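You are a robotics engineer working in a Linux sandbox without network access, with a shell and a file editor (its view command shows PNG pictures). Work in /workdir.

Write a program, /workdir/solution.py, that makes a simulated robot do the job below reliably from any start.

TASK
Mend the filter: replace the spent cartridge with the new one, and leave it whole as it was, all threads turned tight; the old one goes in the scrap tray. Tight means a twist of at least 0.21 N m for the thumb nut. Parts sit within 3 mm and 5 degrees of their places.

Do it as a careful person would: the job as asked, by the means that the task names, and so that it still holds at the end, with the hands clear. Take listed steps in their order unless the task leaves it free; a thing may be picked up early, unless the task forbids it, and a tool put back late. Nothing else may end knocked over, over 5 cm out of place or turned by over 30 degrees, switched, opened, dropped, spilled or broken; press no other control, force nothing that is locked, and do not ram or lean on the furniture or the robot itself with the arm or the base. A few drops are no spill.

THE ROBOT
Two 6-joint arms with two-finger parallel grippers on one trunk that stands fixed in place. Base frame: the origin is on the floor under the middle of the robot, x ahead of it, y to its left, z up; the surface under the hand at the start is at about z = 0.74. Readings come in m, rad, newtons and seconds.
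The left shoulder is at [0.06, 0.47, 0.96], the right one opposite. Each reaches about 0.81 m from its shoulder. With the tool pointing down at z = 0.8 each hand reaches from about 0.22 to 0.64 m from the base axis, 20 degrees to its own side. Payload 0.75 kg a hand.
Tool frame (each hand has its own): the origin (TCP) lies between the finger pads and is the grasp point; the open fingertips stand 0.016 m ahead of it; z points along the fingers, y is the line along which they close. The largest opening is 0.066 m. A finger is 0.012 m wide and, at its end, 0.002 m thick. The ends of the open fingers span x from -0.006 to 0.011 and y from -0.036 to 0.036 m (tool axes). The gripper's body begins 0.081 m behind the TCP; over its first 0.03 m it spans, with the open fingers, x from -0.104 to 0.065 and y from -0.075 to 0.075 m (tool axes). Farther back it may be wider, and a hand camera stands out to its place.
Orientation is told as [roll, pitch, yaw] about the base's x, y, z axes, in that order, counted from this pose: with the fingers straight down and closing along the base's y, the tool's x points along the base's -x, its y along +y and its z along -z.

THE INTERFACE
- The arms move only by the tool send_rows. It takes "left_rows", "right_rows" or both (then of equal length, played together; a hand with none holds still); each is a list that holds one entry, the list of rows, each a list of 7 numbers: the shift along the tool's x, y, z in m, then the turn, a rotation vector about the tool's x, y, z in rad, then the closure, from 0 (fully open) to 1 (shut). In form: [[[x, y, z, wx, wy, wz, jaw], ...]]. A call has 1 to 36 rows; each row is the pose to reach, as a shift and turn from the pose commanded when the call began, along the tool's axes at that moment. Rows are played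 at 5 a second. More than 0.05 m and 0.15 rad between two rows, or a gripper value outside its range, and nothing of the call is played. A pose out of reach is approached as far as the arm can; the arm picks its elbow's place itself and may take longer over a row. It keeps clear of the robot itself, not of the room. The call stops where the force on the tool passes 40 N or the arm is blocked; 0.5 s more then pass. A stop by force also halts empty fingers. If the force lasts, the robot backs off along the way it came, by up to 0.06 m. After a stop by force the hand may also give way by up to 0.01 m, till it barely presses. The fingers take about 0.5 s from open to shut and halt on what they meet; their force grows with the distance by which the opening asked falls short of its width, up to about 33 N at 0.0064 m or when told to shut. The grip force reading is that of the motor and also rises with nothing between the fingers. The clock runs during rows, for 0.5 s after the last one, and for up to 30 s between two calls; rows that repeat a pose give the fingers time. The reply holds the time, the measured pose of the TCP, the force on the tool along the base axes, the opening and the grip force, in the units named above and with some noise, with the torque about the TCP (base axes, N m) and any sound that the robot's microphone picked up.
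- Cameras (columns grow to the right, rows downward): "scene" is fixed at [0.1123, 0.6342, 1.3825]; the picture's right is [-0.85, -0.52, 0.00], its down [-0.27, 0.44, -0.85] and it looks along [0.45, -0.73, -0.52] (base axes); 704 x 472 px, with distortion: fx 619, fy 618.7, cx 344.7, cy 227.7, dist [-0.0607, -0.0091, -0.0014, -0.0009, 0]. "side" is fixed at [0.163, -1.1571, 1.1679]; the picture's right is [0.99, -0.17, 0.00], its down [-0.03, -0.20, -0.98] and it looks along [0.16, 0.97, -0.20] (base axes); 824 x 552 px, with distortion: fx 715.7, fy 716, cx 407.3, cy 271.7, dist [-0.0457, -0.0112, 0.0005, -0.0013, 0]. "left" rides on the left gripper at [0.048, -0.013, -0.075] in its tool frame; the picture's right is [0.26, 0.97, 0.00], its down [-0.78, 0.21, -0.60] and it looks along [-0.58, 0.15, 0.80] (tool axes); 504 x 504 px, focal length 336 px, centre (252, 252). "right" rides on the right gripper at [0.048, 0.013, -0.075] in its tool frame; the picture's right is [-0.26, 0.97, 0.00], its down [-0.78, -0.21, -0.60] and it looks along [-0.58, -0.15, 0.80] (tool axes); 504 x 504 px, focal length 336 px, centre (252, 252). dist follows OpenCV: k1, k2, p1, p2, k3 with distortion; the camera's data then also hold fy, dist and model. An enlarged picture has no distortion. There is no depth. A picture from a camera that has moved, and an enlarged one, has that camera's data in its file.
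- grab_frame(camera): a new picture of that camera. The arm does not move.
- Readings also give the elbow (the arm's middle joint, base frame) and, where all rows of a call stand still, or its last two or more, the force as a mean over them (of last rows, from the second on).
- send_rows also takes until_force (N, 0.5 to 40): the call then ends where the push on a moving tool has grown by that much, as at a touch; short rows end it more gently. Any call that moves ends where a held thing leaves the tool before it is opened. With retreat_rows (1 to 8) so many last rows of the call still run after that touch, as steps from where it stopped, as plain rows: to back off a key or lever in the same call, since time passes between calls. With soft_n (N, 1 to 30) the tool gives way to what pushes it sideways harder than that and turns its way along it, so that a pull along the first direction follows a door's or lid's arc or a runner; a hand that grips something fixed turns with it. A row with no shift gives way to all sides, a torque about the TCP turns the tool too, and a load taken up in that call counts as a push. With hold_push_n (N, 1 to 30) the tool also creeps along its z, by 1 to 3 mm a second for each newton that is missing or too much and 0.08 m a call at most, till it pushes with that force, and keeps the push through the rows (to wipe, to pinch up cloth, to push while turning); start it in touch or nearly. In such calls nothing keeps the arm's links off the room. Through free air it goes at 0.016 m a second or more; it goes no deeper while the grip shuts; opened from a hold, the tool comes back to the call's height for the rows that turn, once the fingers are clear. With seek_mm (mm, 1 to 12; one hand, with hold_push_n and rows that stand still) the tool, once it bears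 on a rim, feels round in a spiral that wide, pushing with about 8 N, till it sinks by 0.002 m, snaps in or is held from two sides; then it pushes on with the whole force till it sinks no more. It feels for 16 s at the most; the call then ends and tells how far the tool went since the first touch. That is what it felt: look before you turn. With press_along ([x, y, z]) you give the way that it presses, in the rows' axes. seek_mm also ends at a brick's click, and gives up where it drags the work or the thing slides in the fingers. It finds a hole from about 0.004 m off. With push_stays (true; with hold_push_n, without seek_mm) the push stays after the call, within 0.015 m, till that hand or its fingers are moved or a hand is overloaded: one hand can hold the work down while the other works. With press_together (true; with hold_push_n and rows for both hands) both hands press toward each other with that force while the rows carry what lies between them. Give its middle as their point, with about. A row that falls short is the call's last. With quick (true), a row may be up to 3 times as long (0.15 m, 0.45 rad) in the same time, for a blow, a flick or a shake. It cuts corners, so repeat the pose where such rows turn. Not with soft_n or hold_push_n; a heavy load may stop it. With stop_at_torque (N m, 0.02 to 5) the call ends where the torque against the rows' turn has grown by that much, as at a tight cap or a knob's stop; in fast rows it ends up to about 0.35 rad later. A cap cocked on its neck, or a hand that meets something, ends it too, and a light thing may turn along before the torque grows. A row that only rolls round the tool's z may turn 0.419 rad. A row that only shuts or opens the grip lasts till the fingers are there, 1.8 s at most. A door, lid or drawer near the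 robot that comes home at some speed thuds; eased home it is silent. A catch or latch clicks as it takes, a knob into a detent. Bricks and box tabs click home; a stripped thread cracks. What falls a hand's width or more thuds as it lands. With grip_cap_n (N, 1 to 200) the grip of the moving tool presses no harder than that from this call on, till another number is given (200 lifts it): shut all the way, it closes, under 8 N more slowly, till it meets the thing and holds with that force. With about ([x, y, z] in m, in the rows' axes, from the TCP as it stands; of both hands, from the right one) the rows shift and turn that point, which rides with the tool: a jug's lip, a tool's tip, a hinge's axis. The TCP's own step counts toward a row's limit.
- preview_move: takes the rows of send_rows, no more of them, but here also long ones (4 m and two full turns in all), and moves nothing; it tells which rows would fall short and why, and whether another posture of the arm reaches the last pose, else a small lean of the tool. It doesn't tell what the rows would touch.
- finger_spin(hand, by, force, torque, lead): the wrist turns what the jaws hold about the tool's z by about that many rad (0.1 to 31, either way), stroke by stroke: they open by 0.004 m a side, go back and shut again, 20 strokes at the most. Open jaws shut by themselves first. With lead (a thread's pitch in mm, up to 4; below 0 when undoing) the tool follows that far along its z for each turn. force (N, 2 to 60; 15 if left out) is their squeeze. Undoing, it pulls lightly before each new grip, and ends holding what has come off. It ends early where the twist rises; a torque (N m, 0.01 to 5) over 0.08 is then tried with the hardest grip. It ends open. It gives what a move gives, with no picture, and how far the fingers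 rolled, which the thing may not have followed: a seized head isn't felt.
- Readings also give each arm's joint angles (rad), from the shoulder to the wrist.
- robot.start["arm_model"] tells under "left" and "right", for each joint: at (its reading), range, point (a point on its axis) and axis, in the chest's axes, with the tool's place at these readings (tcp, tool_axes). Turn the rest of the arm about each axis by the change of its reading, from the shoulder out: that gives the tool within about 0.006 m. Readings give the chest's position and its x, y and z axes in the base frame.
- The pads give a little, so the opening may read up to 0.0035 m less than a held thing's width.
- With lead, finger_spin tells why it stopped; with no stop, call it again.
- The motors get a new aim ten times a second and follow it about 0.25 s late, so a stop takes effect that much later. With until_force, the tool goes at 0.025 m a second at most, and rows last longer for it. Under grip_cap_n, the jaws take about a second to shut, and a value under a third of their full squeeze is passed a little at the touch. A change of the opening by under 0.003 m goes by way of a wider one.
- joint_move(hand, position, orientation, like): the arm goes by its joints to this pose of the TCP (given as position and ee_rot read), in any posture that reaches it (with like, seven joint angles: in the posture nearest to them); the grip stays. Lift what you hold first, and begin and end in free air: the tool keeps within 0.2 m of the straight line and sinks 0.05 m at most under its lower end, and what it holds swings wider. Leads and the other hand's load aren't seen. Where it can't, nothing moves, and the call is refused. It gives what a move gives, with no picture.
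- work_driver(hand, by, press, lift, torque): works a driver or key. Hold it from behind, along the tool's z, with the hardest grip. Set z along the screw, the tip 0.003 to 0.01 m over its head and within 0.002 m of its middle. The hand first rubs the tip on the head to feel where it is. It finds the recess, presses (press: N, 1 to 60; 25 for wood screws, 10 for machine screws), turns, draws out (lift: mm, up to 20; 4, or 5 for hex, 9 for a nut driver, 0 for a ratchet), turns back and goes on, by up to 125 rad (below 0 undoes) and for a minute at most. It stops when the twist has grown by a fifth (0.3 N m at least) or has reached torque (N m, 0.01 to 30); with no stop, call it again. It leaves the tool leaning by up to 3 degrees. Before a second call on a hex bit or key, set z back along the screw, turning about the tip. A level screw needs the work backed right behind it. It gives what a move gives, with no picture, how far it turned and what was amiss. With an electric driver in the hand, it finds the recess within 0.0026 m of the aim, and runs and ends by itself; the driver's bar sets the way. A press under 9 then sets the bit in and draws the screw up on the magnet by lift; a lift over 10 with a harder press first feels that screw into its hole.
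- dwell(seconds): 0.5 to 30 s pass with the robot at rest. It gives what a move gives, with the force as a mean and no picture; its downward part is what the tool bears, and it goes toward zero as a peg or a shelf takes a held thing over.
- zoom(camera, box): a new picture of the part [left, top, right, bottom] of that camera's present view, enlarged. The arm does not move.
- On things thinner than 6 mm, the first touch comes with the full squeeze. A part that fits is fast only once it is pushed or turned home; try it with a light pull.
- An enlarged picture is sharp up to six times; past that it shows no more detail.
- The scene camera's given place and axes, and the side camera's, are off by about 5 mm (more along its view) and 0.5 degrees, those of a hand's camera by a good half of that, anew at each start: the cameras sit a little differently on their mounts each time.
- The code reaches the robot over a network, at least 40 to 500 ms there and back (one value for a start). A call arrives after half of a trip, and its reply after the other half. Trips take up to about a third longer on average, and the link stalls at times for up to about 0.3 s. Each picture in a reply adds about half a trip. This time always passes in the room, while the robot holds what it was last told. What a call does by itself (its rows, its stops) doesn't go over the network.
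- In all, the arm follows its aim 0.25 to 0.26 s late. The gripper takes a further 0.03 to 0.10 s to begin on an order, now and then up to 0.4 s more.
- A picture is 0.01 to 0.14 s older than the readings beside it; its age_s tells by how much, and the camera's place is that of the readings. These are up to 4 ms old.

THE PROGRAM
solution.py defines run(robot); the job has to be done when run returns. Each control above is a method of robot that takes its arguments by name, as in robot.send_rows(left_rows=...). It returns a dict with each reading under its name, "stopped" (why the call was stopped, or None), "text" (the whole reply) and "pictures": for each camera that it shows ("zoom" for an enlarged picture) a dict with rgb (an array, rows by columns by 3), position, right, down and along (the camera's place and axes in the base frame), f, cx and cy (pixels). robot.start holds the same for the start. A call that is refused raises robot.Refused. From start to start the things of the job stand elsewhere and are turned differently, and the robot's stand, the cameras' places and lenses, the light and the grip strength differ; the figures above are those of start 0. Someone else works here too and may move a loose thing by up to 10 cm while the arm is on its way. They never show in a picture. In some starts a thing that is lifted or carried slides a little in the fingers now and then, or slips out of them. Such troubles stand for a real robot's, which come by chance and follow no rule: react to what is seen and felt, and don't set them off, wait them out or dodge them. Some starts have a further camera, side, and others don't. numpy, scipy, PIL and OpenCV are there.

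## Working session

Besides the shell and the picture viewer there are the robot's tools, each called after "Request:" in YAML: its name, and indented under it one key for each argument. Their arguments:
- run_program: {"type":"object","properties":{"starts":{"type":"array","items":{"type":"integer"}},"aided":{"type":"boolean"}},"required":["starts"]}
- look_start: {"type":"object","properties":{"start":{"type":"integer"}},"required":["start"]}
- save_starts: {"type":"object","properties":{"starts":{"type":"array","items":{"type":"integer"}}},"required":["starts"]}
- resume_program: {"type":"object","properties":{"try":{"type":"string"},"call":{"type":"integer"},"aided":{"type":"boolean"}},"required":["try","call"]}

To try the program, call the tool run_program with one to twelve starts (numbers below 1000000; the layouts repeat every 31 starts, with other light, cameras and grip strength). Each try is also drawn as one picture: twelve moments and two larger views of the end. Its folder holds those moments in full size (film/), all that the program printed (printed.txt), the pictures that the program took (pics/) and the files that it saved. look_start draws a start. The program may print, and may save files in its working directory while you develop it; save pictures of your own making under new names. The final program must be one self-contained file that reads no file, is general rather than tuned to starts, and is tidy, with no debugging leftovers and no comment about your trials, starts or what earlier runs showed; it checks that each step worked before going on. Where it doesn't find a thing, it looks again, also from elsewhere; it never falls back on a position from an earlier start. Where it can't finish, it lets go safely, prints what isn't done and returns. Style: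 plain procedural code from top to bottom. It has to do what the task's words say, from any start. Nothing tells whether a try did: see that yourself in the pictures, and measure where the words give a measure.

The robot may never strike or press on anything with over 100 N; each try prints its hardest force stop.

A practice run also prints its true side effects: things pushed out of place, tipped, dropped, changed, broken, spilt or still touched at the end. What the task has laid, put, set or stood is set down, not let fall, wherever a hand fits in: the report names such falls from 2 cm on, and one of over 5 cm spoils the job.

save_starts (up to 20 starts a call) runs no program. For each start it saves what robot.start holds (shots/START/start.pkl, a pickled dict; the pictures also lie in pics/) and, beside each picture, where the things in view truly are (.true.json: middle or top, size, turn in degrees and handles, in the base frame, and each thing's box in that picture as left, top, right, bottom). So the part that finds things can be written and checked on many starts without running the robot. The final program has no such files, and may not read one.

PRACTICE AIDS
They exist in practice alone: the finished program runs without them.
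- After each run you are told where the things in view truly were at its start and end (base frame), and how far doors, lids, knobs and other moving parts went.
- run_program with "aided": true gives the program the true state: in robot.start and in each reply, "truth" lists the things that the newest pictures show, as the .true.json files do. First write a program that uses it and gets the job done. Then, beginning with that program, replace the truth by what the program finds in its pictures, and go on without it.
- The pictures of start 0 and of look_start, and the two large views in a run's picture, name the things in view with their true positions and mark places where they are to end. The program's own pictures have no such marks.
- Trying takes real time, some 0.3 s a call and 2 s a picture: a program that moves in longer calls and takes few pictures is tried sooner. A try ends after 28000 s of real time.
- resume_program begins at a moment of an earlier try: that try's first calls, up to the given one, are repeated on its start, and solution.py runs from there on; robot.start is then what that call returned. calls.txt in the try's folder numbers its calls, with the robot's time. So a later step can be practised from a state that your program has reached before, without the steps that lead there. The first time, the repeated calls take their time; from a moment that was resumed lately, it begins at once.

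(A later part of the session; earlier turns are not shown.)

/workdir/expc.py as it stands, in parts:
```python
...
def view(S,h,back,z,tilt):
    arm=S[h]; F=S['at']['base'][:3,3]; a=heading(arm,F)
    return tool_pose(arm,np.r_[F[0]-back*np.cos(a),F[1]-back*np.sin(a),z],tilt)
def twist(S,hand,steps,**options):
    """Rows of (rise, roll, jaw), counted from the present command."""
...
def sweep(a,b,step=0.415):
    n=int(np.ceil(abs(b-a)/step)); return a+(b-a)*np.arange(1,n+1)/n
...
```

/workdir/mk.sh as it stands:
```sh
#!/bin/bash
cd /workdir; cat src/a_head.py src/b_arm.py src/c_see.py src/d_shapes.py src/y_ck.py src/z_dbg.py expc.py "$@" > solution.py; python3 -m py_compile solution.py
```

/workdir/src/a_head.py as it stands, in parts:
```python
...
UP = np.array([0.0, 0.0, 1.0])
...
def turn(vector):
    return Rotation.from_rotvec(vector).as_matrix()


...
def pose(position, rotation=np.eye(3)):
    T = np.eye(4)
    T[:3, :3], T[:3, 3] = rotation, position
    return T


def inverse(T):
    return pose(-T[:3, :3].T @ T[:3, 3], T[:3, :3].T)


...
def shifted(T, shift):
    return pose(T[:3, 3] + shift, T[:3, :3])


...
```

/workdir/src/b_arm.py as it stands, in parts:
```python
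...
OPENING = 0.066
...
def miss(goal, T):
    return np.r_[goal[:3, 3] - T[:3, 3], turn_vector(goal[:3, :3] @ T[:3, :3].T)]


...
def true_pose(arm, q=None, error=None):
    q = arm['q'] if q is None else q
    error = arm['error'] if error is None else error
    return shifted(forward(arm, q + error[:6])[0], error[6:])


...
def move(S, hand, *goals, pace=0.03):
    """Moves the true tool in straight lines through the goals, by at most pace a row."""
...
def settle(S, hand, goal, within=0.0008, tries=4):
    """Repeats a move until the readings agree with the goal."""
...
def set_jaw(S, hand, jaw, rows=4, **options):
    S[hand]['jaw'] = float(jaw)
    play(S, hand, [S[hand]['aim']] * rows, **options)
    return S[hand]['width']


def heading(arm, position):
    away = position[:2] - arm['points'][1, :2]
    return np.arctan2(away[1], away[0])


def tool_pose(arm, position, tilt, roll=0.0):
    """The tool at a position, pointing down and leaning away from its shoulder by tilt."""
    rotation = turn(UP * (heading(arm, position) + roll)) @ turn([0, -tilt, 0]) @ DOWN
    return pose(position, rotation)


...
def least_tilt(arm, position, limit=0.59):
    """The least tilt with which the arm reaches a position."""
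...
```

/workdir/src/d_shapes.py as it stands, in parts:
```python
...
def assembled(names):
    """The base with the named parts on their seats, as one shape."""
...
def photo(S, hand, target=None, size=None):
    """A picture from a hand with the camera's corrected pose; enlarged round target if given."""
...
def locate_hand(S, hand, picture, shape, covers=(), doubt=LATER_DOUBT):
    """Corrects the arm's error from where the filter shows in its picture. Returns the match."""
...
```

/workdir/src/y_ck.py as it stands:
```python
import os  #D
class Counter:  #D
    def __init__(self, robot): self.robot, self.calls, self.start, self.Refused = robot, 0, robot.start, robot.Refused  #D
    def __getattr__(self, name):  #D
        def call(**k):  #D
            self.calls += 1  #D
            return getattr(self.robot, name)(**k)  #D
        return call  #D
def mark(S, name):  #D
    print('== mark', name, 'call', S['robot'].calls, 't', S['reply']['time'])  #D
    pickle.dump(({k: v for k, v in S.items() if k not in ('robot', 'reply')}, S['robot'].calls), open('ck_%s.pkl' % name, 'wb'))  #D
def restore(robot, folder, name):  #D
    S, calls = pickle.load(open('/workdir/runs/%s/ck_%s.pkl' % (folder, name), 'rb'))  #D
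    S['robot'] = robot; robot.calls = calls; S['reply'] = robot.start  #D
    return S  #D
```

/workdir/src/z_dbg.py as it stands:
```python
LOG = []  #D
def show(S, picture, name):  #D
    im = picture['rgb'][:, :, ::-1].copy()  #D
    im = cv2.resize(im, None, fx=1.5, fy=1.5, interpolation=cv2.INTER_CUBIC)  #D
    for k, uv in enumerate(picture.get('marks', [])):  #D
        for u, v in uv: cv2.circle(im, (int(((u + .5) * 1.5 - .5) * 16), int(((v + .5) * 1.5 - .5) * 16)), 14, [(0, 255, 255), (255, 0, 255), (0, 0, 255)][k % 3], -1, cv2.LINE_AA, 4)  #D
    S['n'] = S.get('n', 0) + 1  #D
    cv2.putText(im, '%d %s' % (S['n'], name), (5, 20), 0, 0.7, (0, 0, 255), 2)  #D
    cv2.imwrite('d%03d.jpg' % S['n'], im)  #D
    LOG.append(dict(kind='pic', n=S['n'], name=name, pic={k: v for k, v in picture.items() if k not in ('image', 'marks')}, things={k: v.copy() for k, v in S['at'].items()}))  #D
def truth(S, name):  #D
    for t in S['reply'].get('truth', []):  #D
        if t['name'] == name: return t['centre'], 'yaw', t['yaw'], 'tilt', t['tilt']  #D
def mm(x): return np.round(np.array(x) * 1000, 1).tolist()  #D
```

Request:
resume_program:
  try: "009_start8"
  call: 19
  aided: true

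```text
start 8: the program ran to its end; ended at 204 s after 23 calls; force stops 0; side effects: wf nut is still touched; picture: runs/010_start8/film.png
truly, at the start (base frame, m): new cartridge middle [0.301, 0.159, 0.787], turned -8.0 degrees; filter bell middle [0.433, 0.07, 0.822], turned -90.0 degrees; thumb nut middle [0.433, 0.07, 0.884], turned -90.0 degrees; spent cartridge middle [0.433, 0.07, 0.817], turned -90.0 degrees; scrap top [0.423, -0.145, 0.744], turned -90.0 degrees; scrap tray middle [0.423, -0.145, 0.754], turned -90.0 degrees; plunger knob middle [0.353, 0.425, 0.752], turned -90.0 degrees; locking collar middle [0.448, 0.425, 0.751], turned -90.0 degrees
truly, at the end (base frame, m): new cartridge middle [0.301, 0.159, 0.787], turned -8.0 degrees; filter bell middle [0.433, 0.069, 0.822], turned -93.0 degrees; thumb nut middle [0.432, 0.07, 0.898], turned -178.0 degrees; spent cartridge middle [0.433, 0.07, 0.817], turned -90.0 degrees; scrap top [0.423, -0.145, 0.744], turned -90.0 degrees; scrap tray middle [0.423, -0.145, 0.754], turned -90.0 degrees; leaflet middle [0.701, -0.035, 0.873], turned -90.0 degrees; locking collar middle [0.448, 0.425, 0.751], turned -90.0 degrees; plunger knob middle [0.353, 0.425, 0.752], turned -90.0 degrees; spout middle [0.552, 0.437, 0.787], turned -90.0 degrees; shipping label middle [0.531, -0.492, 0.815], turned -90.0 degrees
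0.03] ([0.433, 0.07, 0.897], 'yaw', -80.0, 'tilt', 0)
== mark s6 call 26 t 83.7
7 91.5 pos [0.1, 2.2, 9.0] w 0.0271 q7 2.69 [ 0.7  -0.2   0.1   0.08  0.06  0.  ] ([0.435, 0.069, 0.901], 'yaw', -142.0, 'tilt', 1)
== mark s7 call 27 t 91.5
8 99.5 pos [-0.3, 0.6, 14.6] w 0.0298 q7 2.69 [-0.1   0.1   0.1  -0.03  0.01  0.01] ([0.434, 0.07, 0.9], 'yaw', 164.0, 'tilt', 0)
== mark s8 call 28 t 99.5
9 107.4 pos [-0.8, 0.8, 14.1] w 0.0306 q7 2.69 [ 1.3  -1.7  -0.3   0.13  0.03  0.03] ([0.433, 0.07, 0.899], 'yaw', 109.0, 'tilt', 1)
== mark s9 call 29 t 107.4
10 115.4 pos [-1.2, 0.3, 14.6] w 0.0301 q7 2.69 [ 3.6  -3.5  -0.1   0.06  0.05 -0.01] ([0.432, 0.07, 0.898], 'yaw', 52.0, 'tilt', 1)
== mark s10 call 30 t 115.4
11 123.5 pos [-1.0, 0.4, 15.3] w 0.0290 q7 2.69 [ 0.8  -0.4  -1.1  -0.04 -0.01 -0.01] ([0.433, 0.07, 0.898], 'yaw', 0.0, 'tilt', 0)
== mark s11 call 31 t 123.5
12 131.5 pos [-1.2, 0.4, 16.5] w 0.0290 q7 2.69 [ 3.3  -4.6  -0.6   0.12  0.02 -0.03] ([0.433, 0.07, 0.897], 'yaw', -54.0, 'tilt', 1)
== mark s12 call 32 t 131.5
13 139.5 pos [-1.2, 0.7, 17.6] w 0.0302 q7 2.69 [ 3.9  -4.   -1.    0.07 -0.02 -0.02] ([0.433, 0.069, 0.902], 'yaw', -106.0, 'tilt', 0)
== mark s13 call 33 t 139.5
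14 147.4 pos [-1.2, -0.9, 17.3] w 0.0303 q7 2.70 [ 4.8  -6.3  -0.2   0.01  0.06  0.01] ([0.432, 0.07, 0.896], 'yaw', -157.0, 'tilt', 0)
== mark s14 call 34 t 147.4
15 155.6 pos [-0.9, 0.6, 19.9] w 0.0308 q7 2.69 [ 0.5   0.2  -1.7  -0.07 -0.02  0.  ] ([0.433, 0.07, 0.901], 'yaw', 153.0, 'tilt', 0)
== mark s15 call 35 t 155.6
16 163.6 pos [-1.0, 0.6, 21.1] w 0.0300 q7 2.69 [-0.8   0.8  -1.2  -0.05 -0.1  -0.01] ([0.432, 0.07, 0.899], 'yaw', 96.0, 'tilt', 0)
== mark s16 call 36 t 163.6
17 171.5 pos [-0.6, 0.6, 19.9] w 0.0284 q7 2.69 [ 2.3  -4.   -0.4   0.06  0.07  0.01] ([0.433, 0.07, 0.897], 'yaw', 40.0, 'tilt', 1)
== mark s17 call 37 t 171.5
18 179.5 pos [-0.5, 0.6, 22.2] w 0.0288 q7 2.69 [ 0.9   0.   -1.    0.02 -0.07  0.01] ([0.433, 0.07, 0.901], 'yaw', -11.0, 'tilt', 0)
== mark s18 call 38 t 179.5
19 187.6 pos [0.6, 0.4, 24.5] w 0.0305 q7 2.69 [ 4.   -5.2   1.1   0.09  0.08 -0.01] ([0.434, 0.071, 0.901], 'yaw', -69.0, 'tilt', 0)
== mark s19 call 39 t 187.6
20 195.5 pos [-0.6, 0.9, 22.9] w 0.0310 q7 2.70 [-0.2   0.4  -1.2  -0.12 -0.07 -0.03] ([0.433, 0.07, 0.899], 'yaw', -117.0, 'tilt', 1)
== mark s20 call 40 t 195.5
21 203.5 pos [-1.1, -0.0, 26.8] w 0.0293 q7 2.69 [-1.7   1.3  -1.2   0.   -0.05 -0.02] ([0.432, 0.07, 0.898], 'yaw', -178.0, 'tilt', 1)
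== mark s21 call 41 t 203.5
```

```bash
cd /workdir && grep -v mark runs/010_start8/printed.txt | head -9; ls runs/010_start8 runs/010_start8/pics runs/010_start8/film
```

```text
0 36.0 pos [-0.9, -0.2, 1.3] w 0.0287 q7 2.69 [ 5.   -4.3  -9.8   0.11  0.11 -0.03] ([0.433, 0.07, 0.886], 'yaw', -141.0, 'tilt', 0)
1 43.9 pos [-1.3, 0.1, 0.3] w 0.0290 q7 2.68 [  2.6   -3.8  -11.3   -0.26   0.21  -0.04] ([0.433, 0.07, 0.887], 'yaw', 169.0, 'tilt', 0)
2 51.8 pos [-0.9, -0.2, 0.7] w 0.0289 q7 2.69 [  4.5   -4.5  -12.2   -0.11   0.21  -0.03] ([0.433, 0.07, 0.888], 'yaw', 126.0, 'tilt', 0)
3 59.8 pos [-1.2, 0.2, -1.5] w 0.0286 q7 2.69 [  3.    -2.4  -20.8   -0.38   0.34  -0.06] ([0.433, 0.07, 0.889], 'yaw', 75.0, 'tilt', 0)
4 67.9 pos [-1.4, 1.0, -0.6] w 0.0289 q7 2.69 [  1.3   -0.6  -11.7   -0.33   0.19  -0.05] ([0.433, 0.07, 0.89], 'yaw', 25.0, 'tilt', 0)
5 75.7 pos [-1.2, 0.3, -1.0] w 0.0289 q7 2.69 [  4.8   -4.6  -11.8   -0.22   0.68  -0.06] ([0.433, 0.07, 0.891], 'yaw', -27.0, 'tilt', 0)
6 83.7 pos [-1.4, 1.2, 3.5] w 0.0286 q7 2.69 [-0.1   0.4  -3.   -0.07 -0.09 -0.03] ([0.433, 0.07, 0.897], 'yaw', -80.0, 'tilt', 0)
7 91.5 pos [0.1, 2.2, 9.0] w 0.0271 q7 2.69 [ 0.7  -0.2   0.1   0.08  0.06  0.  ] ([0.435, 0.069, 0.901], 'yaw', -142.0, 'tilt', 1)
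8 99.5 pos [-0.3, 0.6, 14.6] w 0.0298 q7 2.69 [-0.1   0.1   0.1  -0.03  0.01  0.01] ([0.434, 0.07, 0.9], 'yaw', 164.0, 'tilt', 0)
runs/010_start8:
calls.txt
ck_s0.pkl
ck_s1.pkl
ck_s10.pkl
ck_s11.pkl
ck_s12.pkl
ck_s13.pkl
ck_s14.pkl
ck_s15.pkl
ck_s16.pkl
ck_s17.pkl
ck_s18.pkl
ck_s19.pkl
ck_s2.pkl
ck_s20.pkl
ck_s21.pkl
ck_s3.pkl
ck_s4.pkl
ck_s5.pkl
ck_s6.pkl
ck_s7.pkl
ck_s8.pkl
ck_s9.pkl
d007.jpg
film
film.png
log.pkl
pics
printed.txt
solution.py

runs/010_start8/film:
00_0s.png
01_12s.png
02_25s.png
03_52s.png
04_68s.png
05_84s.png
06_99s.png
07_115s.png
08_131s.png
09_156s.png
10_188s.png
11_204s.png

runs/010_start8/pics:
066_left.json
066_left.png
```

View /workdir/runs/010_start8/film.png

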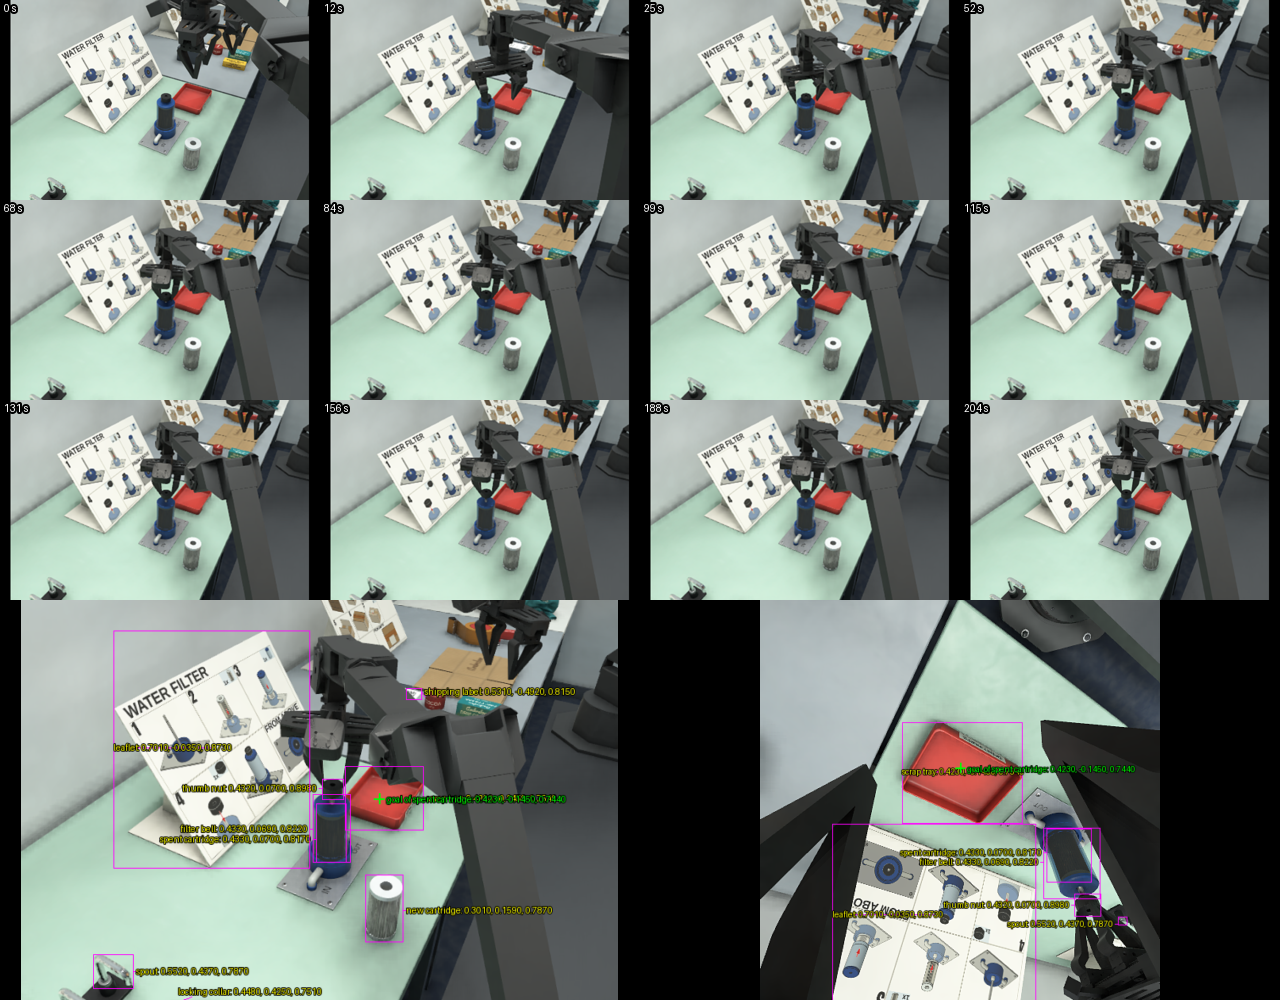

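```bash
cd /workdir && cat >> expc.py <<'E'
def holding(arm,position):
    """The tool's pose that has the held thing upright at a position."""
    T=pose(position)@inverse(arm['grip'])
    for _ in range(2):
        yaw=heading(arm,T[:3,3])-np.arctan2(-T[0,1],T[1,1])
        T=pose(position,turn(UP*yaw))@pose(-position)@T
    return T
def jaw_for(width): return float(np.clip(1-width/OPENING,0,1))
E
cat > exp7.py <<'E'
def snap(S,h,name,target=None,size=None):
    p=photo(S,h,target,size); show(S,p,name); return p
def rep(S,h,goal,tag):
    print(tag,'off',mm(miss(true_pose(S[h]),goal)),'w %.4f'%S[h]['width'],np.round(S[h]['wrench'],2),'t',S['reply']['time'],flush=True)
def job(robot):
    S=restore(robot,'010_start8','s6'); h='left'; arm=S[h]; F=S['at']['base'][:3,3]; o='right'
    twist(S,h,[(-0.012,0,1),(-0.012,0,0.0)]+[(-0.012,r,0.0) for r in sweep(0,2.7)])
    G=tool_pose(arm,np.r_[F[:2],0.901],0); settle(S,h,G,0.0012,3); rep(S,h,G,'regrip'); print(truth(S,'thumb nut'))
    snap(S,h,'free nut')
    move(S,o,view(S,o,0.17,0.92,0.65))
    p=photo(S,o); locate_hand(S,o,p,assembled(['bell'])); show(S,p,'observer')
    snap(S,o,'nut loose',F+UP*0.145,0.04)
    set_jaw(S,h,1,2); arm['grip']=inverse(true_pose(arm))@pose(F+UP*0.141)
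    G=holding(arm,F+UP*0.170); move(S,h,G,pace=0.01); rep(S,h,G,'lift')
    snap(S,o,'nut up',F+UP*0.16,0.04); snap(S,h,'nut held')
    mark(S,'nut_up')
    spot=F+[0.02,0.2,0]
    move(S,h,holding(arm,spot+UP*0.17),holding(arm,spot+UP*0.02)); G=holding(arm,spot-UP*0.004); move(S,h,G,pace=0.006); rep(S,h,G,'down'); print(truth(S,'thumb nut'))
    set_jaw(S,h,0,2); G=shifted(true_pose(arm),UP*0.04); move(S,h,G); snap(S,h,'nut down'); print(truth(S,'thumb nut'))
    snap(S,o,'rod',F+UP*0.14,0.04)
    tilt=0.25
    move(S,h,tool_pose(arm,spot+UP*0.19,tilt),tool_pose(arm,F+UP*0.19,tilt))
    p=photo(S,h); locate_hand(S,h,p,assembled(['bell'])); show(S,p,'bell'); snap(S,h,'cap',F+UP*0.134,0.04)
    G=tool_pose(arm,F+UP*0.122,tilt); settle(S,h,shifted(G,UP*0.03),0.0015,2); settle(S,h,G,0.0015,2); rep(S,h,G,'bell grip')
    set_jaw(S,h,1,2); rep(S,h,G,'closed'); arm['grip']=inverse(true_pose(arm))@pose(F+UP*0.03)
    mark(S,'bell_gripped')
    for z in (0.06,0.165):
        G=holding(arm,F+UP*z); move(S,h,G,pace=0.015); rep(S,h,G,'bell up'); print(truth(S,'filter bell')); snap(S,o,'bell up'); snap(S,h,'bell held')
    snap(S,o,'bell rim',F+UP*0.15,0.06)
    mark(S,'bell_up')
    spot=F+[-0.09,0.22,0]
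    move(S,h,holding(arm,spot+UP*0.165),holding(arm,spot+UP*0.02)); G=holding(arm,spot-UP*0.004); move(S,h,G,pace=0.006); rep(S,h,G,'down'); print(truth(S,'filter bell'))
    set_jaw(S,h,0,2); G=shifted(true_pose(arm),UP*0.06); move(S,h,G); snap(S,h,'bell down'); print(truth(S,'filter bell'))
    h,o=o,h; arm=S[h]
    move(S,o,view(S,o,0.17,0.92,0.65)); snap(S,o,'spent')
    tilt=least_tilt(arm,F+UP*0.255); print('tilt',tilt)
    move(S,h,tool_pose(arm,F+UP*0.18,tilt)); p=photo(S,h); locate_hand(S,h,p,assembled([]),covers=[(pose(F),[(0.023,0.03,0.124)])]); show(S,p,'spent'); snap(S,h,'spent top',F+UP*0.124,0.04)
    G=tool_pose(arm,F+UP*0.108,tilt); settle(S,h,shifted(G,UP*0.03),0.0015,2); settle(S,h,G,0.0015,2); rep(S,h,G,'spent grip')
    set_jaw(S,h,1,2); rep(S,h,G,'closed'); arm['grip']=inverse(true_pose(arm))@pose(F+UP*0.03)
    mark(S,'spent_gripped')
    for z in (0.075,0.165):
        G=holding(arm,F+UP*z); move(S,h,G,pace=0.015); rep(S,h,G,'spent up'); print(truth(S,'spent cartridge')); snap(S,o,'spent up'); snap(S,h,'spent held')
    snap(S,o,'foot',F+UP*0.04,0.05)
    spot=np.array(S['th']['scrap']['centre'])
    move(S,h,holding(arm,spot+UP*0.165),holding(arm,spot+UP*0.02)); G=holding(arm,spot-UP*0.004); move(S,h,G,pace=0.006); rep(S,h,G,'down'); print(truth(S,'spent cartridge'))
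    set_jaw(S,h,0,2); G=shifted(true_pose(arm),UP*0.06); move(S,h,G); snap(S,h,'spent down'); print(truth(S,'spent cartridge'))
    move(S,h,view(S,h,0.17,0.92,0.65)); snap(S,h,'bare'); snap(S,h,'foot',F+UP*0.04,0.05); snap(S,h,'tip',F+UP*0.14,0.04)
    mark(S,'bare')
E
./mk.sh exp7.py; sed -n '19,28p' runs/010_start8/calls.txt
```

```text
19 29.5 s send_rows
20 36.0 s send_rows
21 43.9 s send_rows
22 51.8 s send_rows
23 59.8 s send_rows
24 67.9 s send_rows
25 75.7 s send_rows
26 83.7 s send_rows
27 91.5 s send_rows
28 99.5 s send_rows
```

Request:
resume_program:
  try: "010_start8"
  call: 26
  aided: true

```text
start 8: the program crashed; ended at 150 s after 52 calls; force stops 0; side effects: wf spent is still touched; picture: runs/011_start8/film.png
truly, at the start (base frame, m): new cartridge middle [0.301, 0.159, 0.787], turned -8.0 degrees; filter bell middle [0.433, 0.07, 0.822], turned -90.0 degrees; thumb nut middle [0.433, 0.07, 0.884], turned -90.0 degrees; spent cartridge middle [0.433, 0.07, 0.817], turned -90.0 degrees; scrap top [0.423, -0.145, 0.744], turned -90.0 degrees; scrap tray middle [0.423, -0.145, 0.754], turned -90.0 degrees; plunger knob middle [0.353, 0.425, 0.752], turned -90.0 degrees; locking collar middle [0.448, 0.425, 0.751], turned -90.0 degrees
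truly, at the end (base frame, m): new cartridge middle [0.301, 0.159, 0.787], turned -8.0 degrees; filter bell middle [0.344, 0.288, 0.792], turned -79.0 degrees; thumb nut middle [0.452, 0.271, 0.75], turned -58.0 degrees; spent cartridge middle [0.433, 0.069, 0.952], turned -90.0 degrees; scrap top [0.423, -0.145, 0.744], turned -90.0 degrees; plunger knob middle [0.353, 0.425, 0.752], turned -90.0 degrees; locking collar middle [0.448, 0.425, 0.751], turned -90.0 degrees; scrap tray middle [0.423, -0.145, 0.754], turned -90.0 degrees; leaflet middle [0.701, -0.035, 0.873], turned -90.0 degrees; plunger knob middle [0.353, 0.52, 0.752], turned -90.0 degrees; spout middle [0.552, 0.437, 0.787], turned -90.0 degrees; locking collar middle [0.448, 0.52, 0.751], turned -90.0 degrees; spout middle [0.552, 0.493, 0.787], turned -90.0 degrees; spout holder middle [0.578, 0.465, 0.752], turned -90.0 degrees
regrip off [-0.1, 0.2, -1.1, 1.1, 0.4, 1.9] w 0.0659 [ 1.5  -1.6   0.1   0.07  0.09  0.01] t 89.6
([0.433, 0.07, 0.892], 'yaw', -80.0, 'tilt', 0)
  hand right fix [-0.5, -0.8, -2.7, 0.9, -1.5, -0.5] match 0.42 339
lift off [-0.0, -0.1, -2.6, 2.7, 3.8, -1.7] w 0.0295 [-1.3   0.7  -0.8   0.01 -0.01  0.05] t 96.4
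== mark nut_up call 37 t 96.4
down off [-1.3, 1.2, 3.5, -0.0, 3.0, 4.2] w 0.0295 [-3.9   1.7   6.    0.04 -0.03  0.02] t 102.6
([0.452, 0.271, 0.75], 'yaw', -58.0, 'tilt', 0)
([0.452, 0.271, 0.75], 'yaw', -58.0, 'tilt', 0)
  hand left fix [-0.6, 1.4, 0.3, -8.4, -2.3, -2.8] match 0.63 168
bell grip off [1.0, 0.9, -0.2, -1.7, -2.5, 5.2] w 0.0656 [ 0.    0.5  -0.2  -0.04  0.03 -0.02] t 115.9
closed off [0.6, 0.5, -0.2, -0.8, -3.1, 2.5] w 0.0568 [-0.33  0.22  0.18 -0.04  0.   -0.01] t 117.1
== mark bell_gripped call 50 t 117.1
bell up off [-0.5, -0.5, -3.9, 2.6, 6.0, -1.4] w 0.0568 [ 1.6  -1.7  -1.8  -0.03 -0.03 -0.02] t 119.1
([0.433, 0.07, 0.848], 'yaw', -93.0, 'tilt', 0)
bell up off [-0.6, 0.7, -2.3, 1.1, 0.4, 1.0] w 0.0568 [ 4.   -4.2   0.4   0.07  0.11  0.  ] t 122.3
([0.433, 0.071, 0.955], 'yaw', -93.0, 'tilt', 0)
== mark bell_up call 57 t 122.3
down off [2.3, -0.9, 3.5, -7.5, -8.6, -1.1] w 0.0568 [-4.2   2.8  12.6   0.49  0.03  0.11] t 128.8
([0.344, 0.288, 0.792], 'yaw', -79.0, 'tilt', 0)
([0.344, 0.288, 0.792], 'yaw', -79.0, 'tilt', 0)
tilt 0.58
  hand right fix [0.0, 0.0, 0.0, 0.0, 0.0, 0.0] match 0.00 0
spent grip off [0.2, -0.8, -0.6, -3.7, -0.6, -0.9] w 0.0662 [ 0.9   1.   -0.5   0.04 -0.03  0.05] t 143.5
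closed off [-0.4, -0.2, 0.2, -4.3, -0.3, -0.8] w 0.0446 [ 0.72  0.31 -0.21  0.08 -0.12  0.02] t 144.7
== mark spent_gripped call 71 t 144.7
spent up off [0.6, 0.3, -4.5, -1.5, 5.0, -2.0] w 0.0446 [ 2.6   3.3  -2.3  -0.01  0.01  0.03] t 147.0
([0.433, 0.071, 0.858], 'yaw', -90.0, 'tilt', 1)
spent up off [0.1, -1.6, -0.6, -8.6, 3.5, 0.3] w 0.0446 [-2.   -3.9  -2.    0.07 -0.02  0.  ] t 150.0
([0.433, 0.069, 0.952], 'yaw', -90.0, 'tilt', 1)
Traceback (most recent call last):
  File "solution.py", line 617, in run
    try: job(Counter(robot))
         ~~~^^^^^^^^^^^^^^^^
  File "solution.py", line 670, in job
    spot=np.array(S['th']['scrap']['centre'])
                  ~~~~~~~~~~~~~~~~^^^^^^^^^^
KeyError: 'centre'
```

```bash
cd /workdir && cat sheet.py; ls runs/011_start8/*.jpg | xargs -n1 basename | tr '\n' ' '; python3 sheet.py runs/011_start8 7 8 9 10 11 12 13 14 15
```

```text
import cv2,numpy as np,sys,glob
d=sys.argv[1]; d=d if '/' in d else sorted(glob.glob('runs/*_start'+d))[-1]
ids=sys.argv[2:]
fs=[f'{d}/d{int(i):03d}.jpg' for i in ids] if ids else sorted(glob.glob(d+'/d*.jpg'))
n=len(fs); c=min(n,3) if n<=6 else 4 if n<=12 else 6; s=min(756,1900//c)
ims=[cv2.resize(cv2.imread(f),(s,s),interpolation=cv2.INTER_AREA) for f in fs]
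while len(ims)%c: ims.append(ims[0]*0)
cv2.imwrite('v/a.png',np.vstack([np.hstack(ims[k:k+c]) for k in range(0,len(ims),c)]))
d007.jpg d008.jpg d009.jpg d010.jpg d011.jpg d012.jpg d013.jpg d014.jpg d015.jpg d016.jpg d017.jpg d018.jpg d019.jpg d020.jpg d021.jpg d022.jpg d023.jpg d024.jpg d025.jpg d026.jpg d027.jpg d028.jpg d029.jpg 
```

View /workdir/v/a.png

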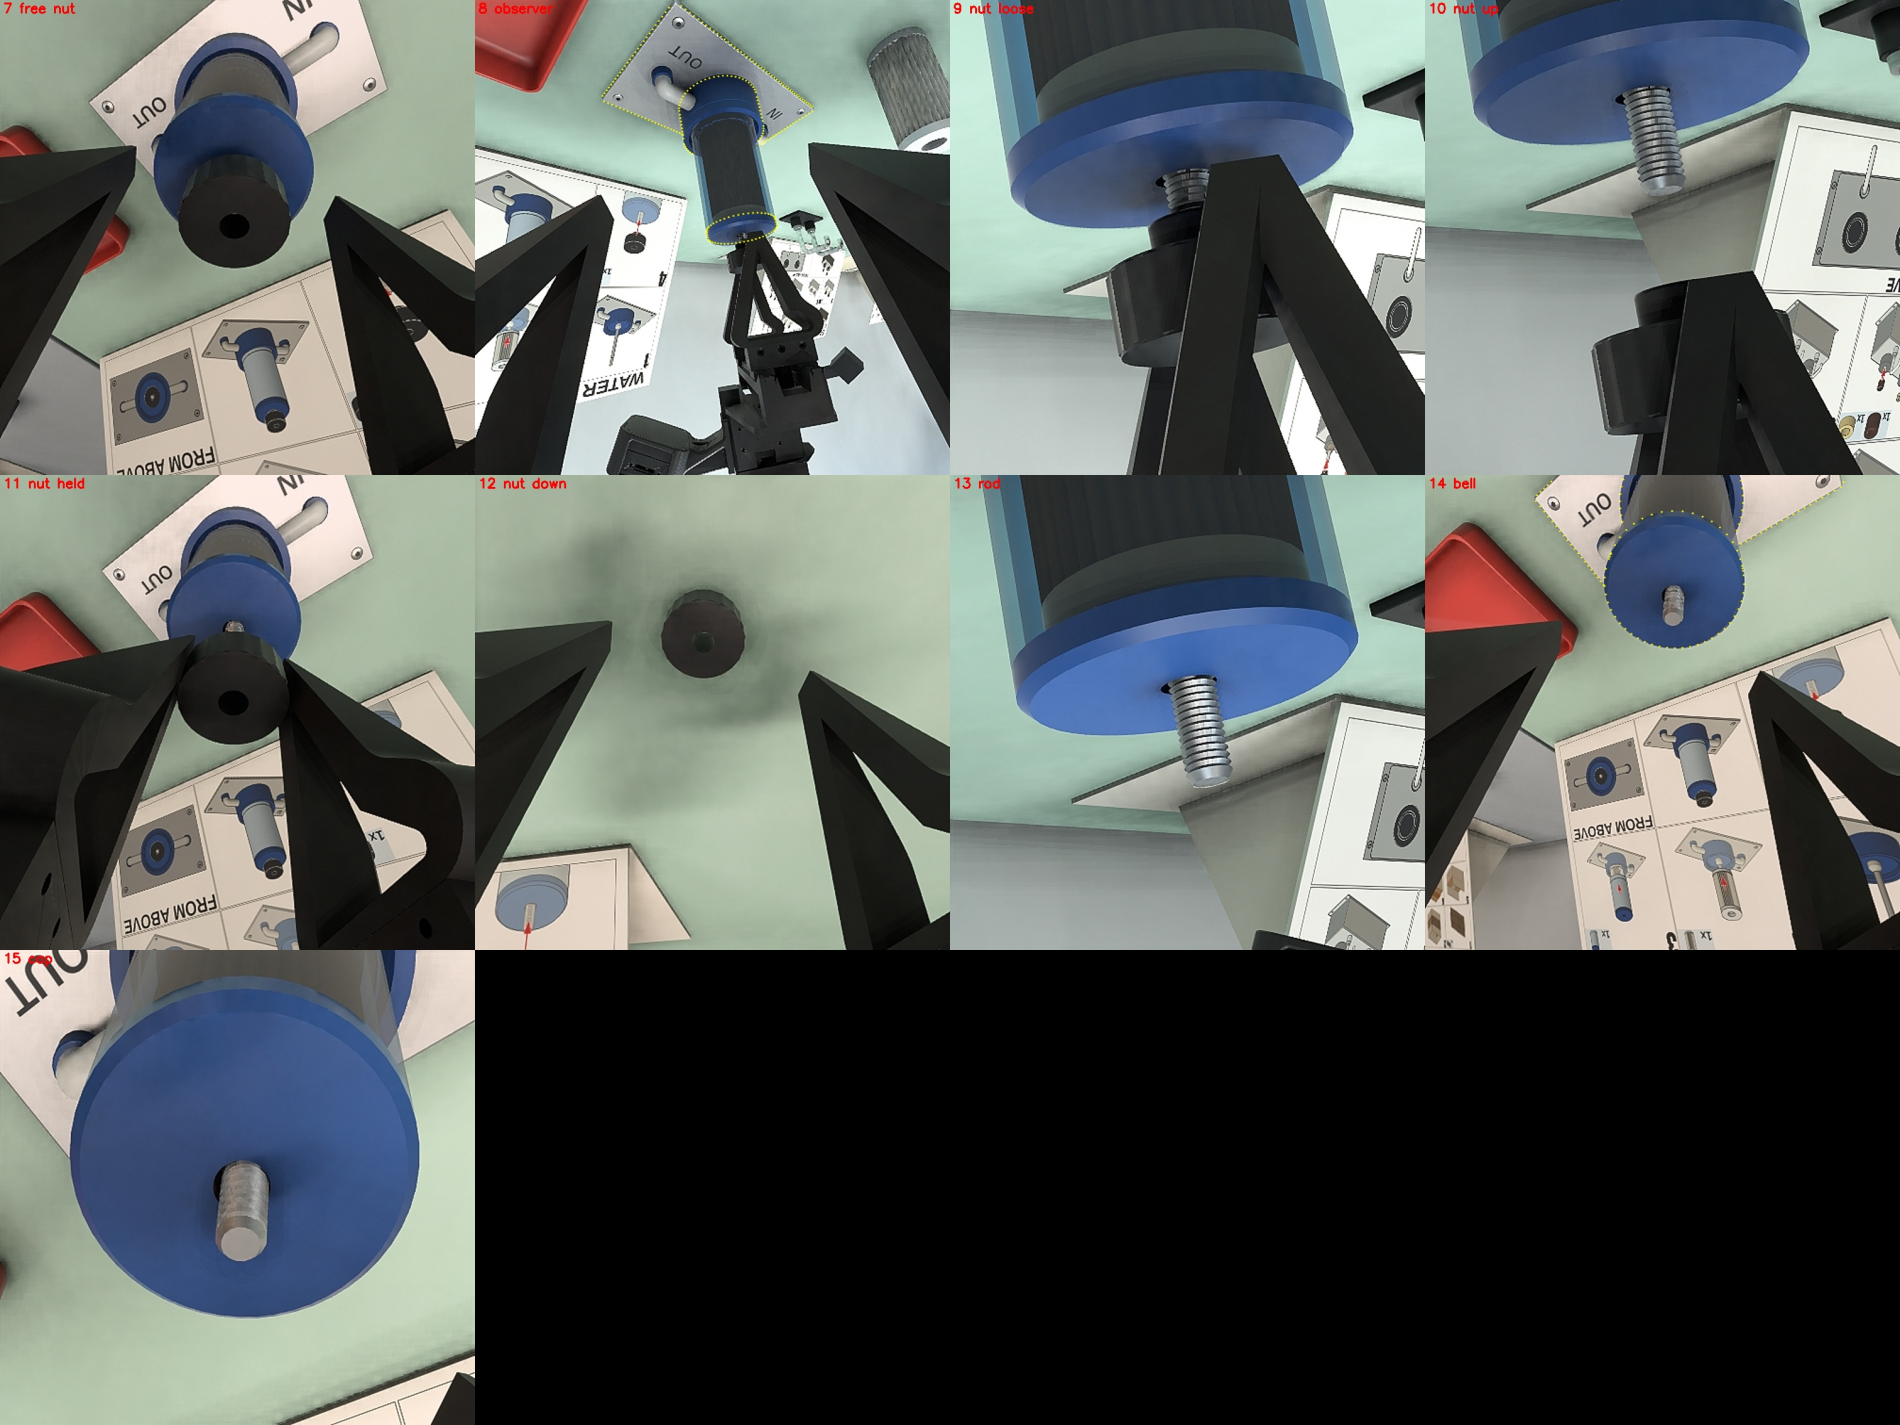

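```bash
cd /workdir && python3 sheet.py runs/011_start8 16 17 18 19 20 21 22 23 24 25 27 29
```

```text
(no output)
```

View /workdir/v/a.png

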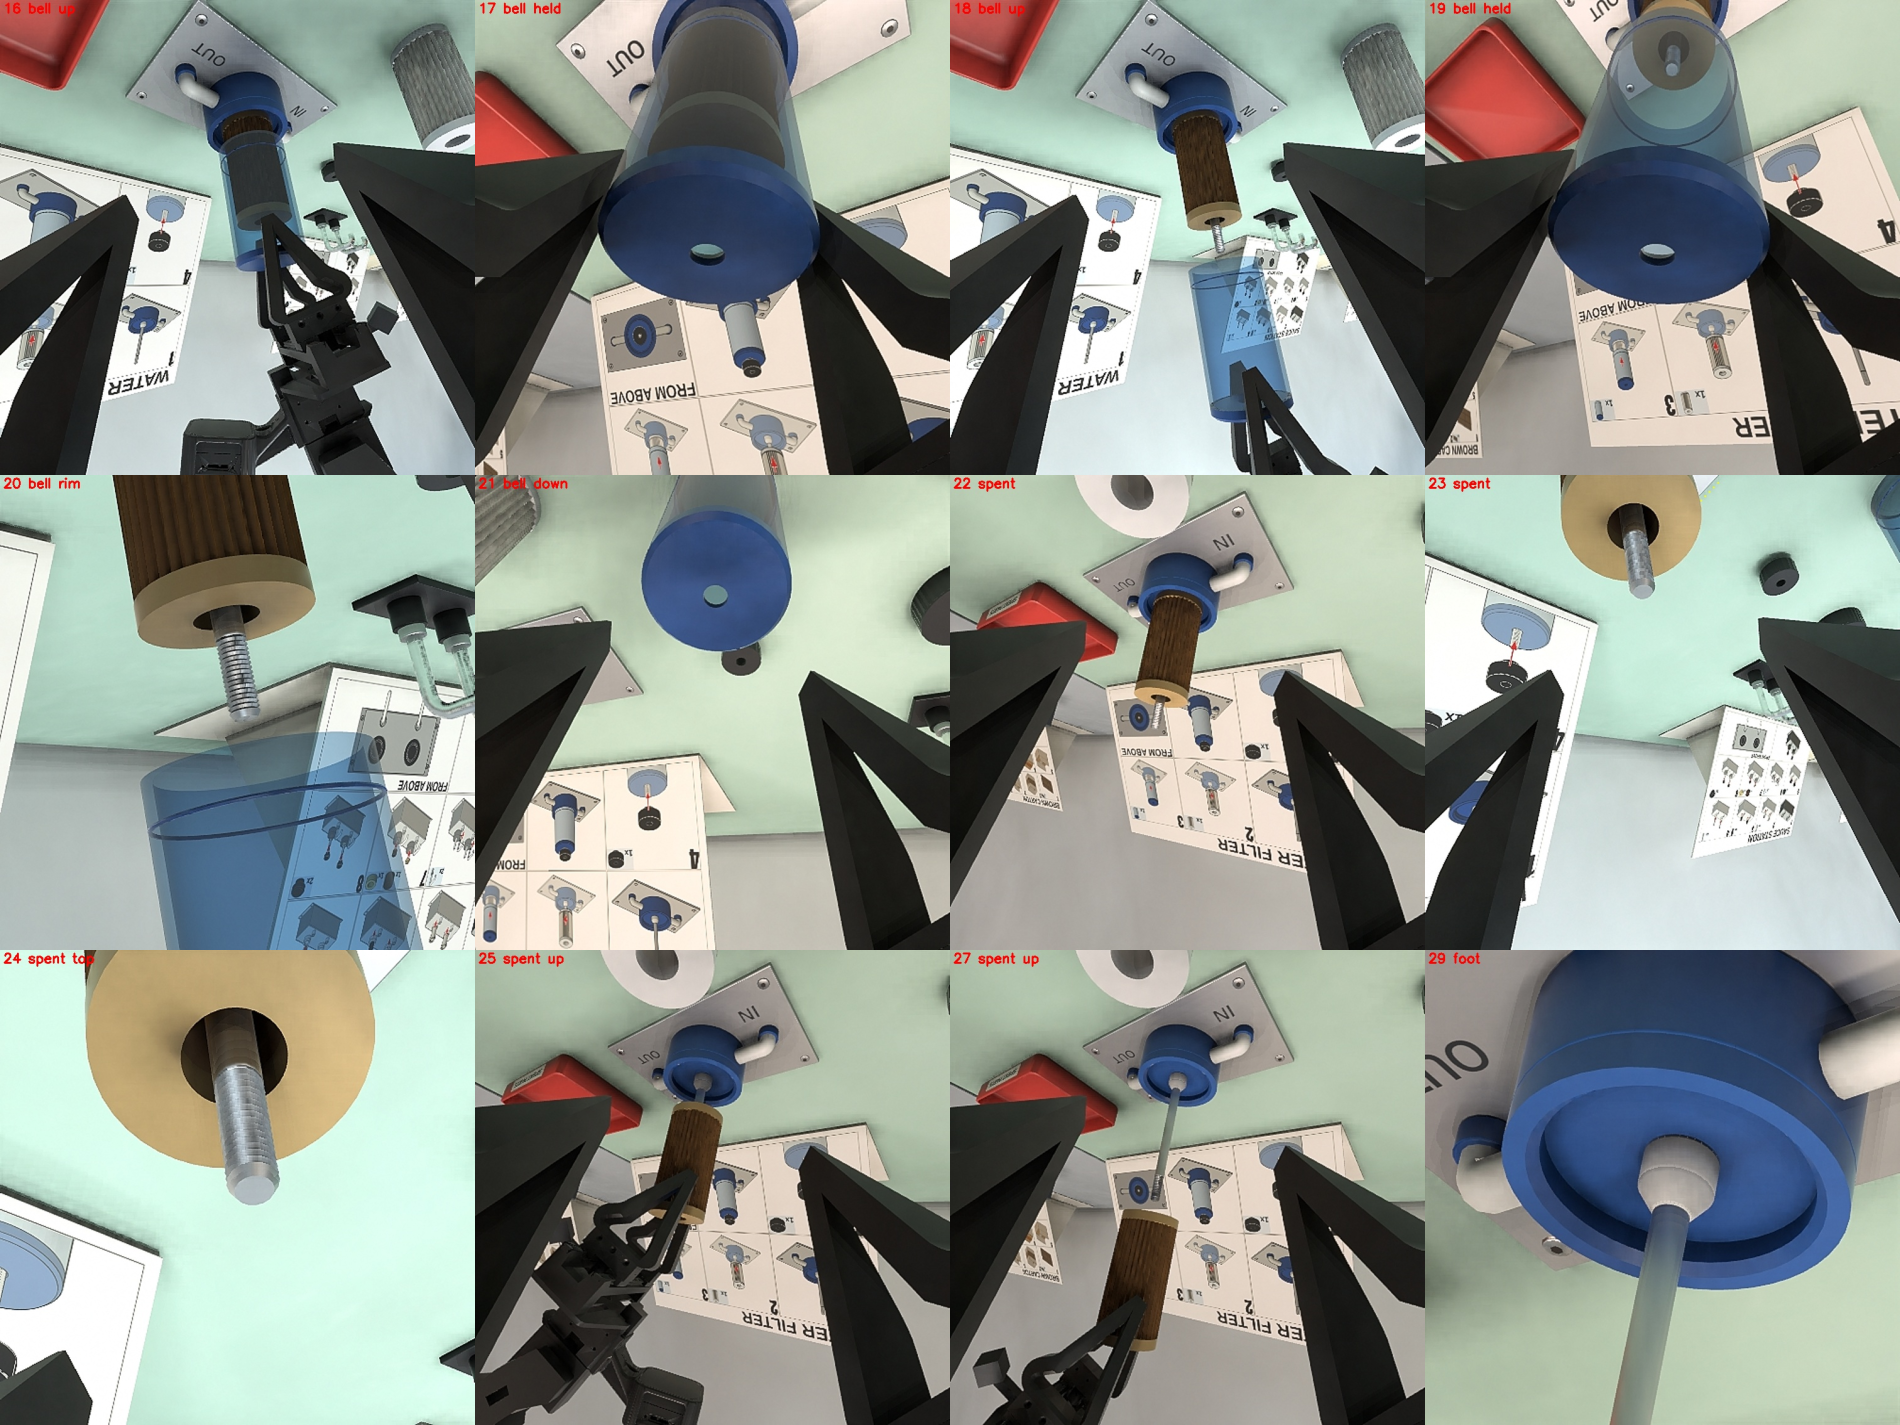

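```bash
cd /workdir && ls -ld --time-style=full-iso runs/00[5-9]* runs/01*; ls -l --time-style=full-iso runs/008*/ | grep -E "calls|solution|log|film.png"; python3 - <<'E'
import json,glob
for f in sorted(glob.glob('shots/8/pics/*scene.true.json')): print(json.dumps(json.load(open(f)))[:3000])
E
```

```text
drwxr-xr-x 4 agent agent 4096 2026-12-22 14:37:47.157545539 +0000 runs/005_start0
drwxr-xr-x 4 agent agent 4096 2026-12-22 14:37:36.709545098 +0000 runs/005_start1
drwxr-xr-x 4 agent agent 4096 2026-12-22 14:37:36.705545098 +0000 runs/005_start4
drwxr-xr-x 4 agent agent 4096 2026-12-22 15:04:14.549612492 +0000 runs/006_start0
drwxr-xr-x 4 agent agent 4096 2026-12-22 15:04:12.673612413 +0000 runs/006_start1
drwxr-xr-x 4 agent agent 4096 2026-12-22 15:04:26.353612990 +0000 runs/006_start2
drwxr-xr-x 4 agent agent 4096 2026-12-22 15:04:32.033613230 +0000 runs/006_start9
drwxr-xr-x 4 agent agent 4096 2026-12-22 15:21:13.837655484 +0000 runs/007_start8
drwxr-xr-x 4 agent agent 4096 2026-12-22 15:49:14.985726392 +0000 runs/008_start12
drwxr-xr-x 4 agent agent 4096 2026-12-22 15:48:35.133724711 +0000 runs/008_start3
drwxr-xr-x 4 agent agent 4096 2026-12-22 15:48:31.021724538 +0000 runs/008_start8
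drwxr-xr-x 4 agent agent 4096 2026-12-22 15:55:33.349742351 +0000 runs/009_start8
drwxr-xr-x 4 agent agent 4096 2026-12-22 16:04:16.665764423 +0000 runs/010_start8
drwxr-xr-x 4 agent agent 4096 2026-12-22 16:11:03.985781604 +0000 runs/011_start8
-rw-r--r-- 1 agent agent    2310 1970-01-01 00:00:00.000000000 +0000 calls.txt
-rw-r--r-- 1 agent agent 1343007 1970-01-01 00:00:00.000000000 +0000 film.png
-rw-r--r-- 1 agent agent   57924 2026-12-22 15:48:54.825725542 +0000 log.pkl
-rw-r--r-- 1 agent agent   26723 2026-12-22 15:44:09.641830346 +0000 solution.py
-rw-r--r-- 1 agent agent    2304 1970-01-01 00:00:00.000000000 +0000 calls.txt
-rw-r--r-- 1 agent agent 1314476 1970-01-01 00:00:00.000000000 +0000 film.png
-rw-r--r-- 1 agent agent   57924 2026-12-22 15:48:20.812395927 +0000 log.pkl
-rw-r--r-- 1 agent agent   26723 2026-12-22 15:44:08.730141403 +0000 solution.py
-rw-r--r-- 1 agent agent    2301 1970-01-01 00:00:00.000000000 +0000 calls.txt
-rw-r--r-- 1 agent agent 1313614 1970-01-01 00:00:00.000000000 +0000 film.png
-rw-r--r-- 1 agent agent   57924 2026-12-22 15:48:16.507904208 +0000 log.pkl
-rw-r--r-- 1 agent agent   26723 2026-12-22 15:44:08.151627920 +0000 solution.py
{"time_s": 0.0, "things": [{"name": "new cartridge", "centre": [0.301, 0.159, 0.787], "size": [0.046, 0.046, 0.094], "yaw": -8.0, "tilt": 0, "foot_top_z": [0.74, 0.834], "box": [406, 324, 450, 403]}, {"name": "filter bell", "centre": [0.433, 0.07, 0.822], "size": [0.058, 0.058, 0.104], "yaw": -90.0, "tilt": 0, "foot_top_z": [0.77, 0.874], "box": [344, 230, 388, 308]}, {"name": "thumb nut", "centre": [0.433, 0.07, 0.884], "size": [0.032, 0.032, 0.021], "yaw": -90.0, "tilt": 0, "foot_top_z": [0.874, 0.895], "box": [354, 220, 379, 243]}, {"name": "spent cartridge", "centre": [0.433, 0.07, 0.817], "size": [0.046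, 0.046, 0.094], "yaw": -90.0, "tilt": 0, "foot_top_z": [0.77, 0.864], "box": [348, 252, 383, 309]}, {"name": "scrap", "top": [0.423, -0.145, 0.744], "size": [0.144, 0.114], "yaw": -90.0}, {"name": "scrap tray", "centre": [0.423, -0.145, 0.754], "size": [0.15, 0.12, 0.028], "yaw": -90.0, "tilt": 0, "foot_top_z": [0.74, 0.768], "box": [382, 196, 475, 271]}, {"name": "plunger knob", "centre": [0.353, 0.425, 0.752], "size": [0.036, 0.036, 0.024], "yaw": -90.0, "tilt": 0, "foot_top_z": [0.74, 0.764]}, {"name": "locking collar", "centre": [0.448, 0.425, 0.751], "size": [0.052, 0.052, 0.022], "yaw": -90.0, "tilt": 0, "foot_top_z": [0.74, 0.762], "box": [185, 474, 217, 481]}]}
```

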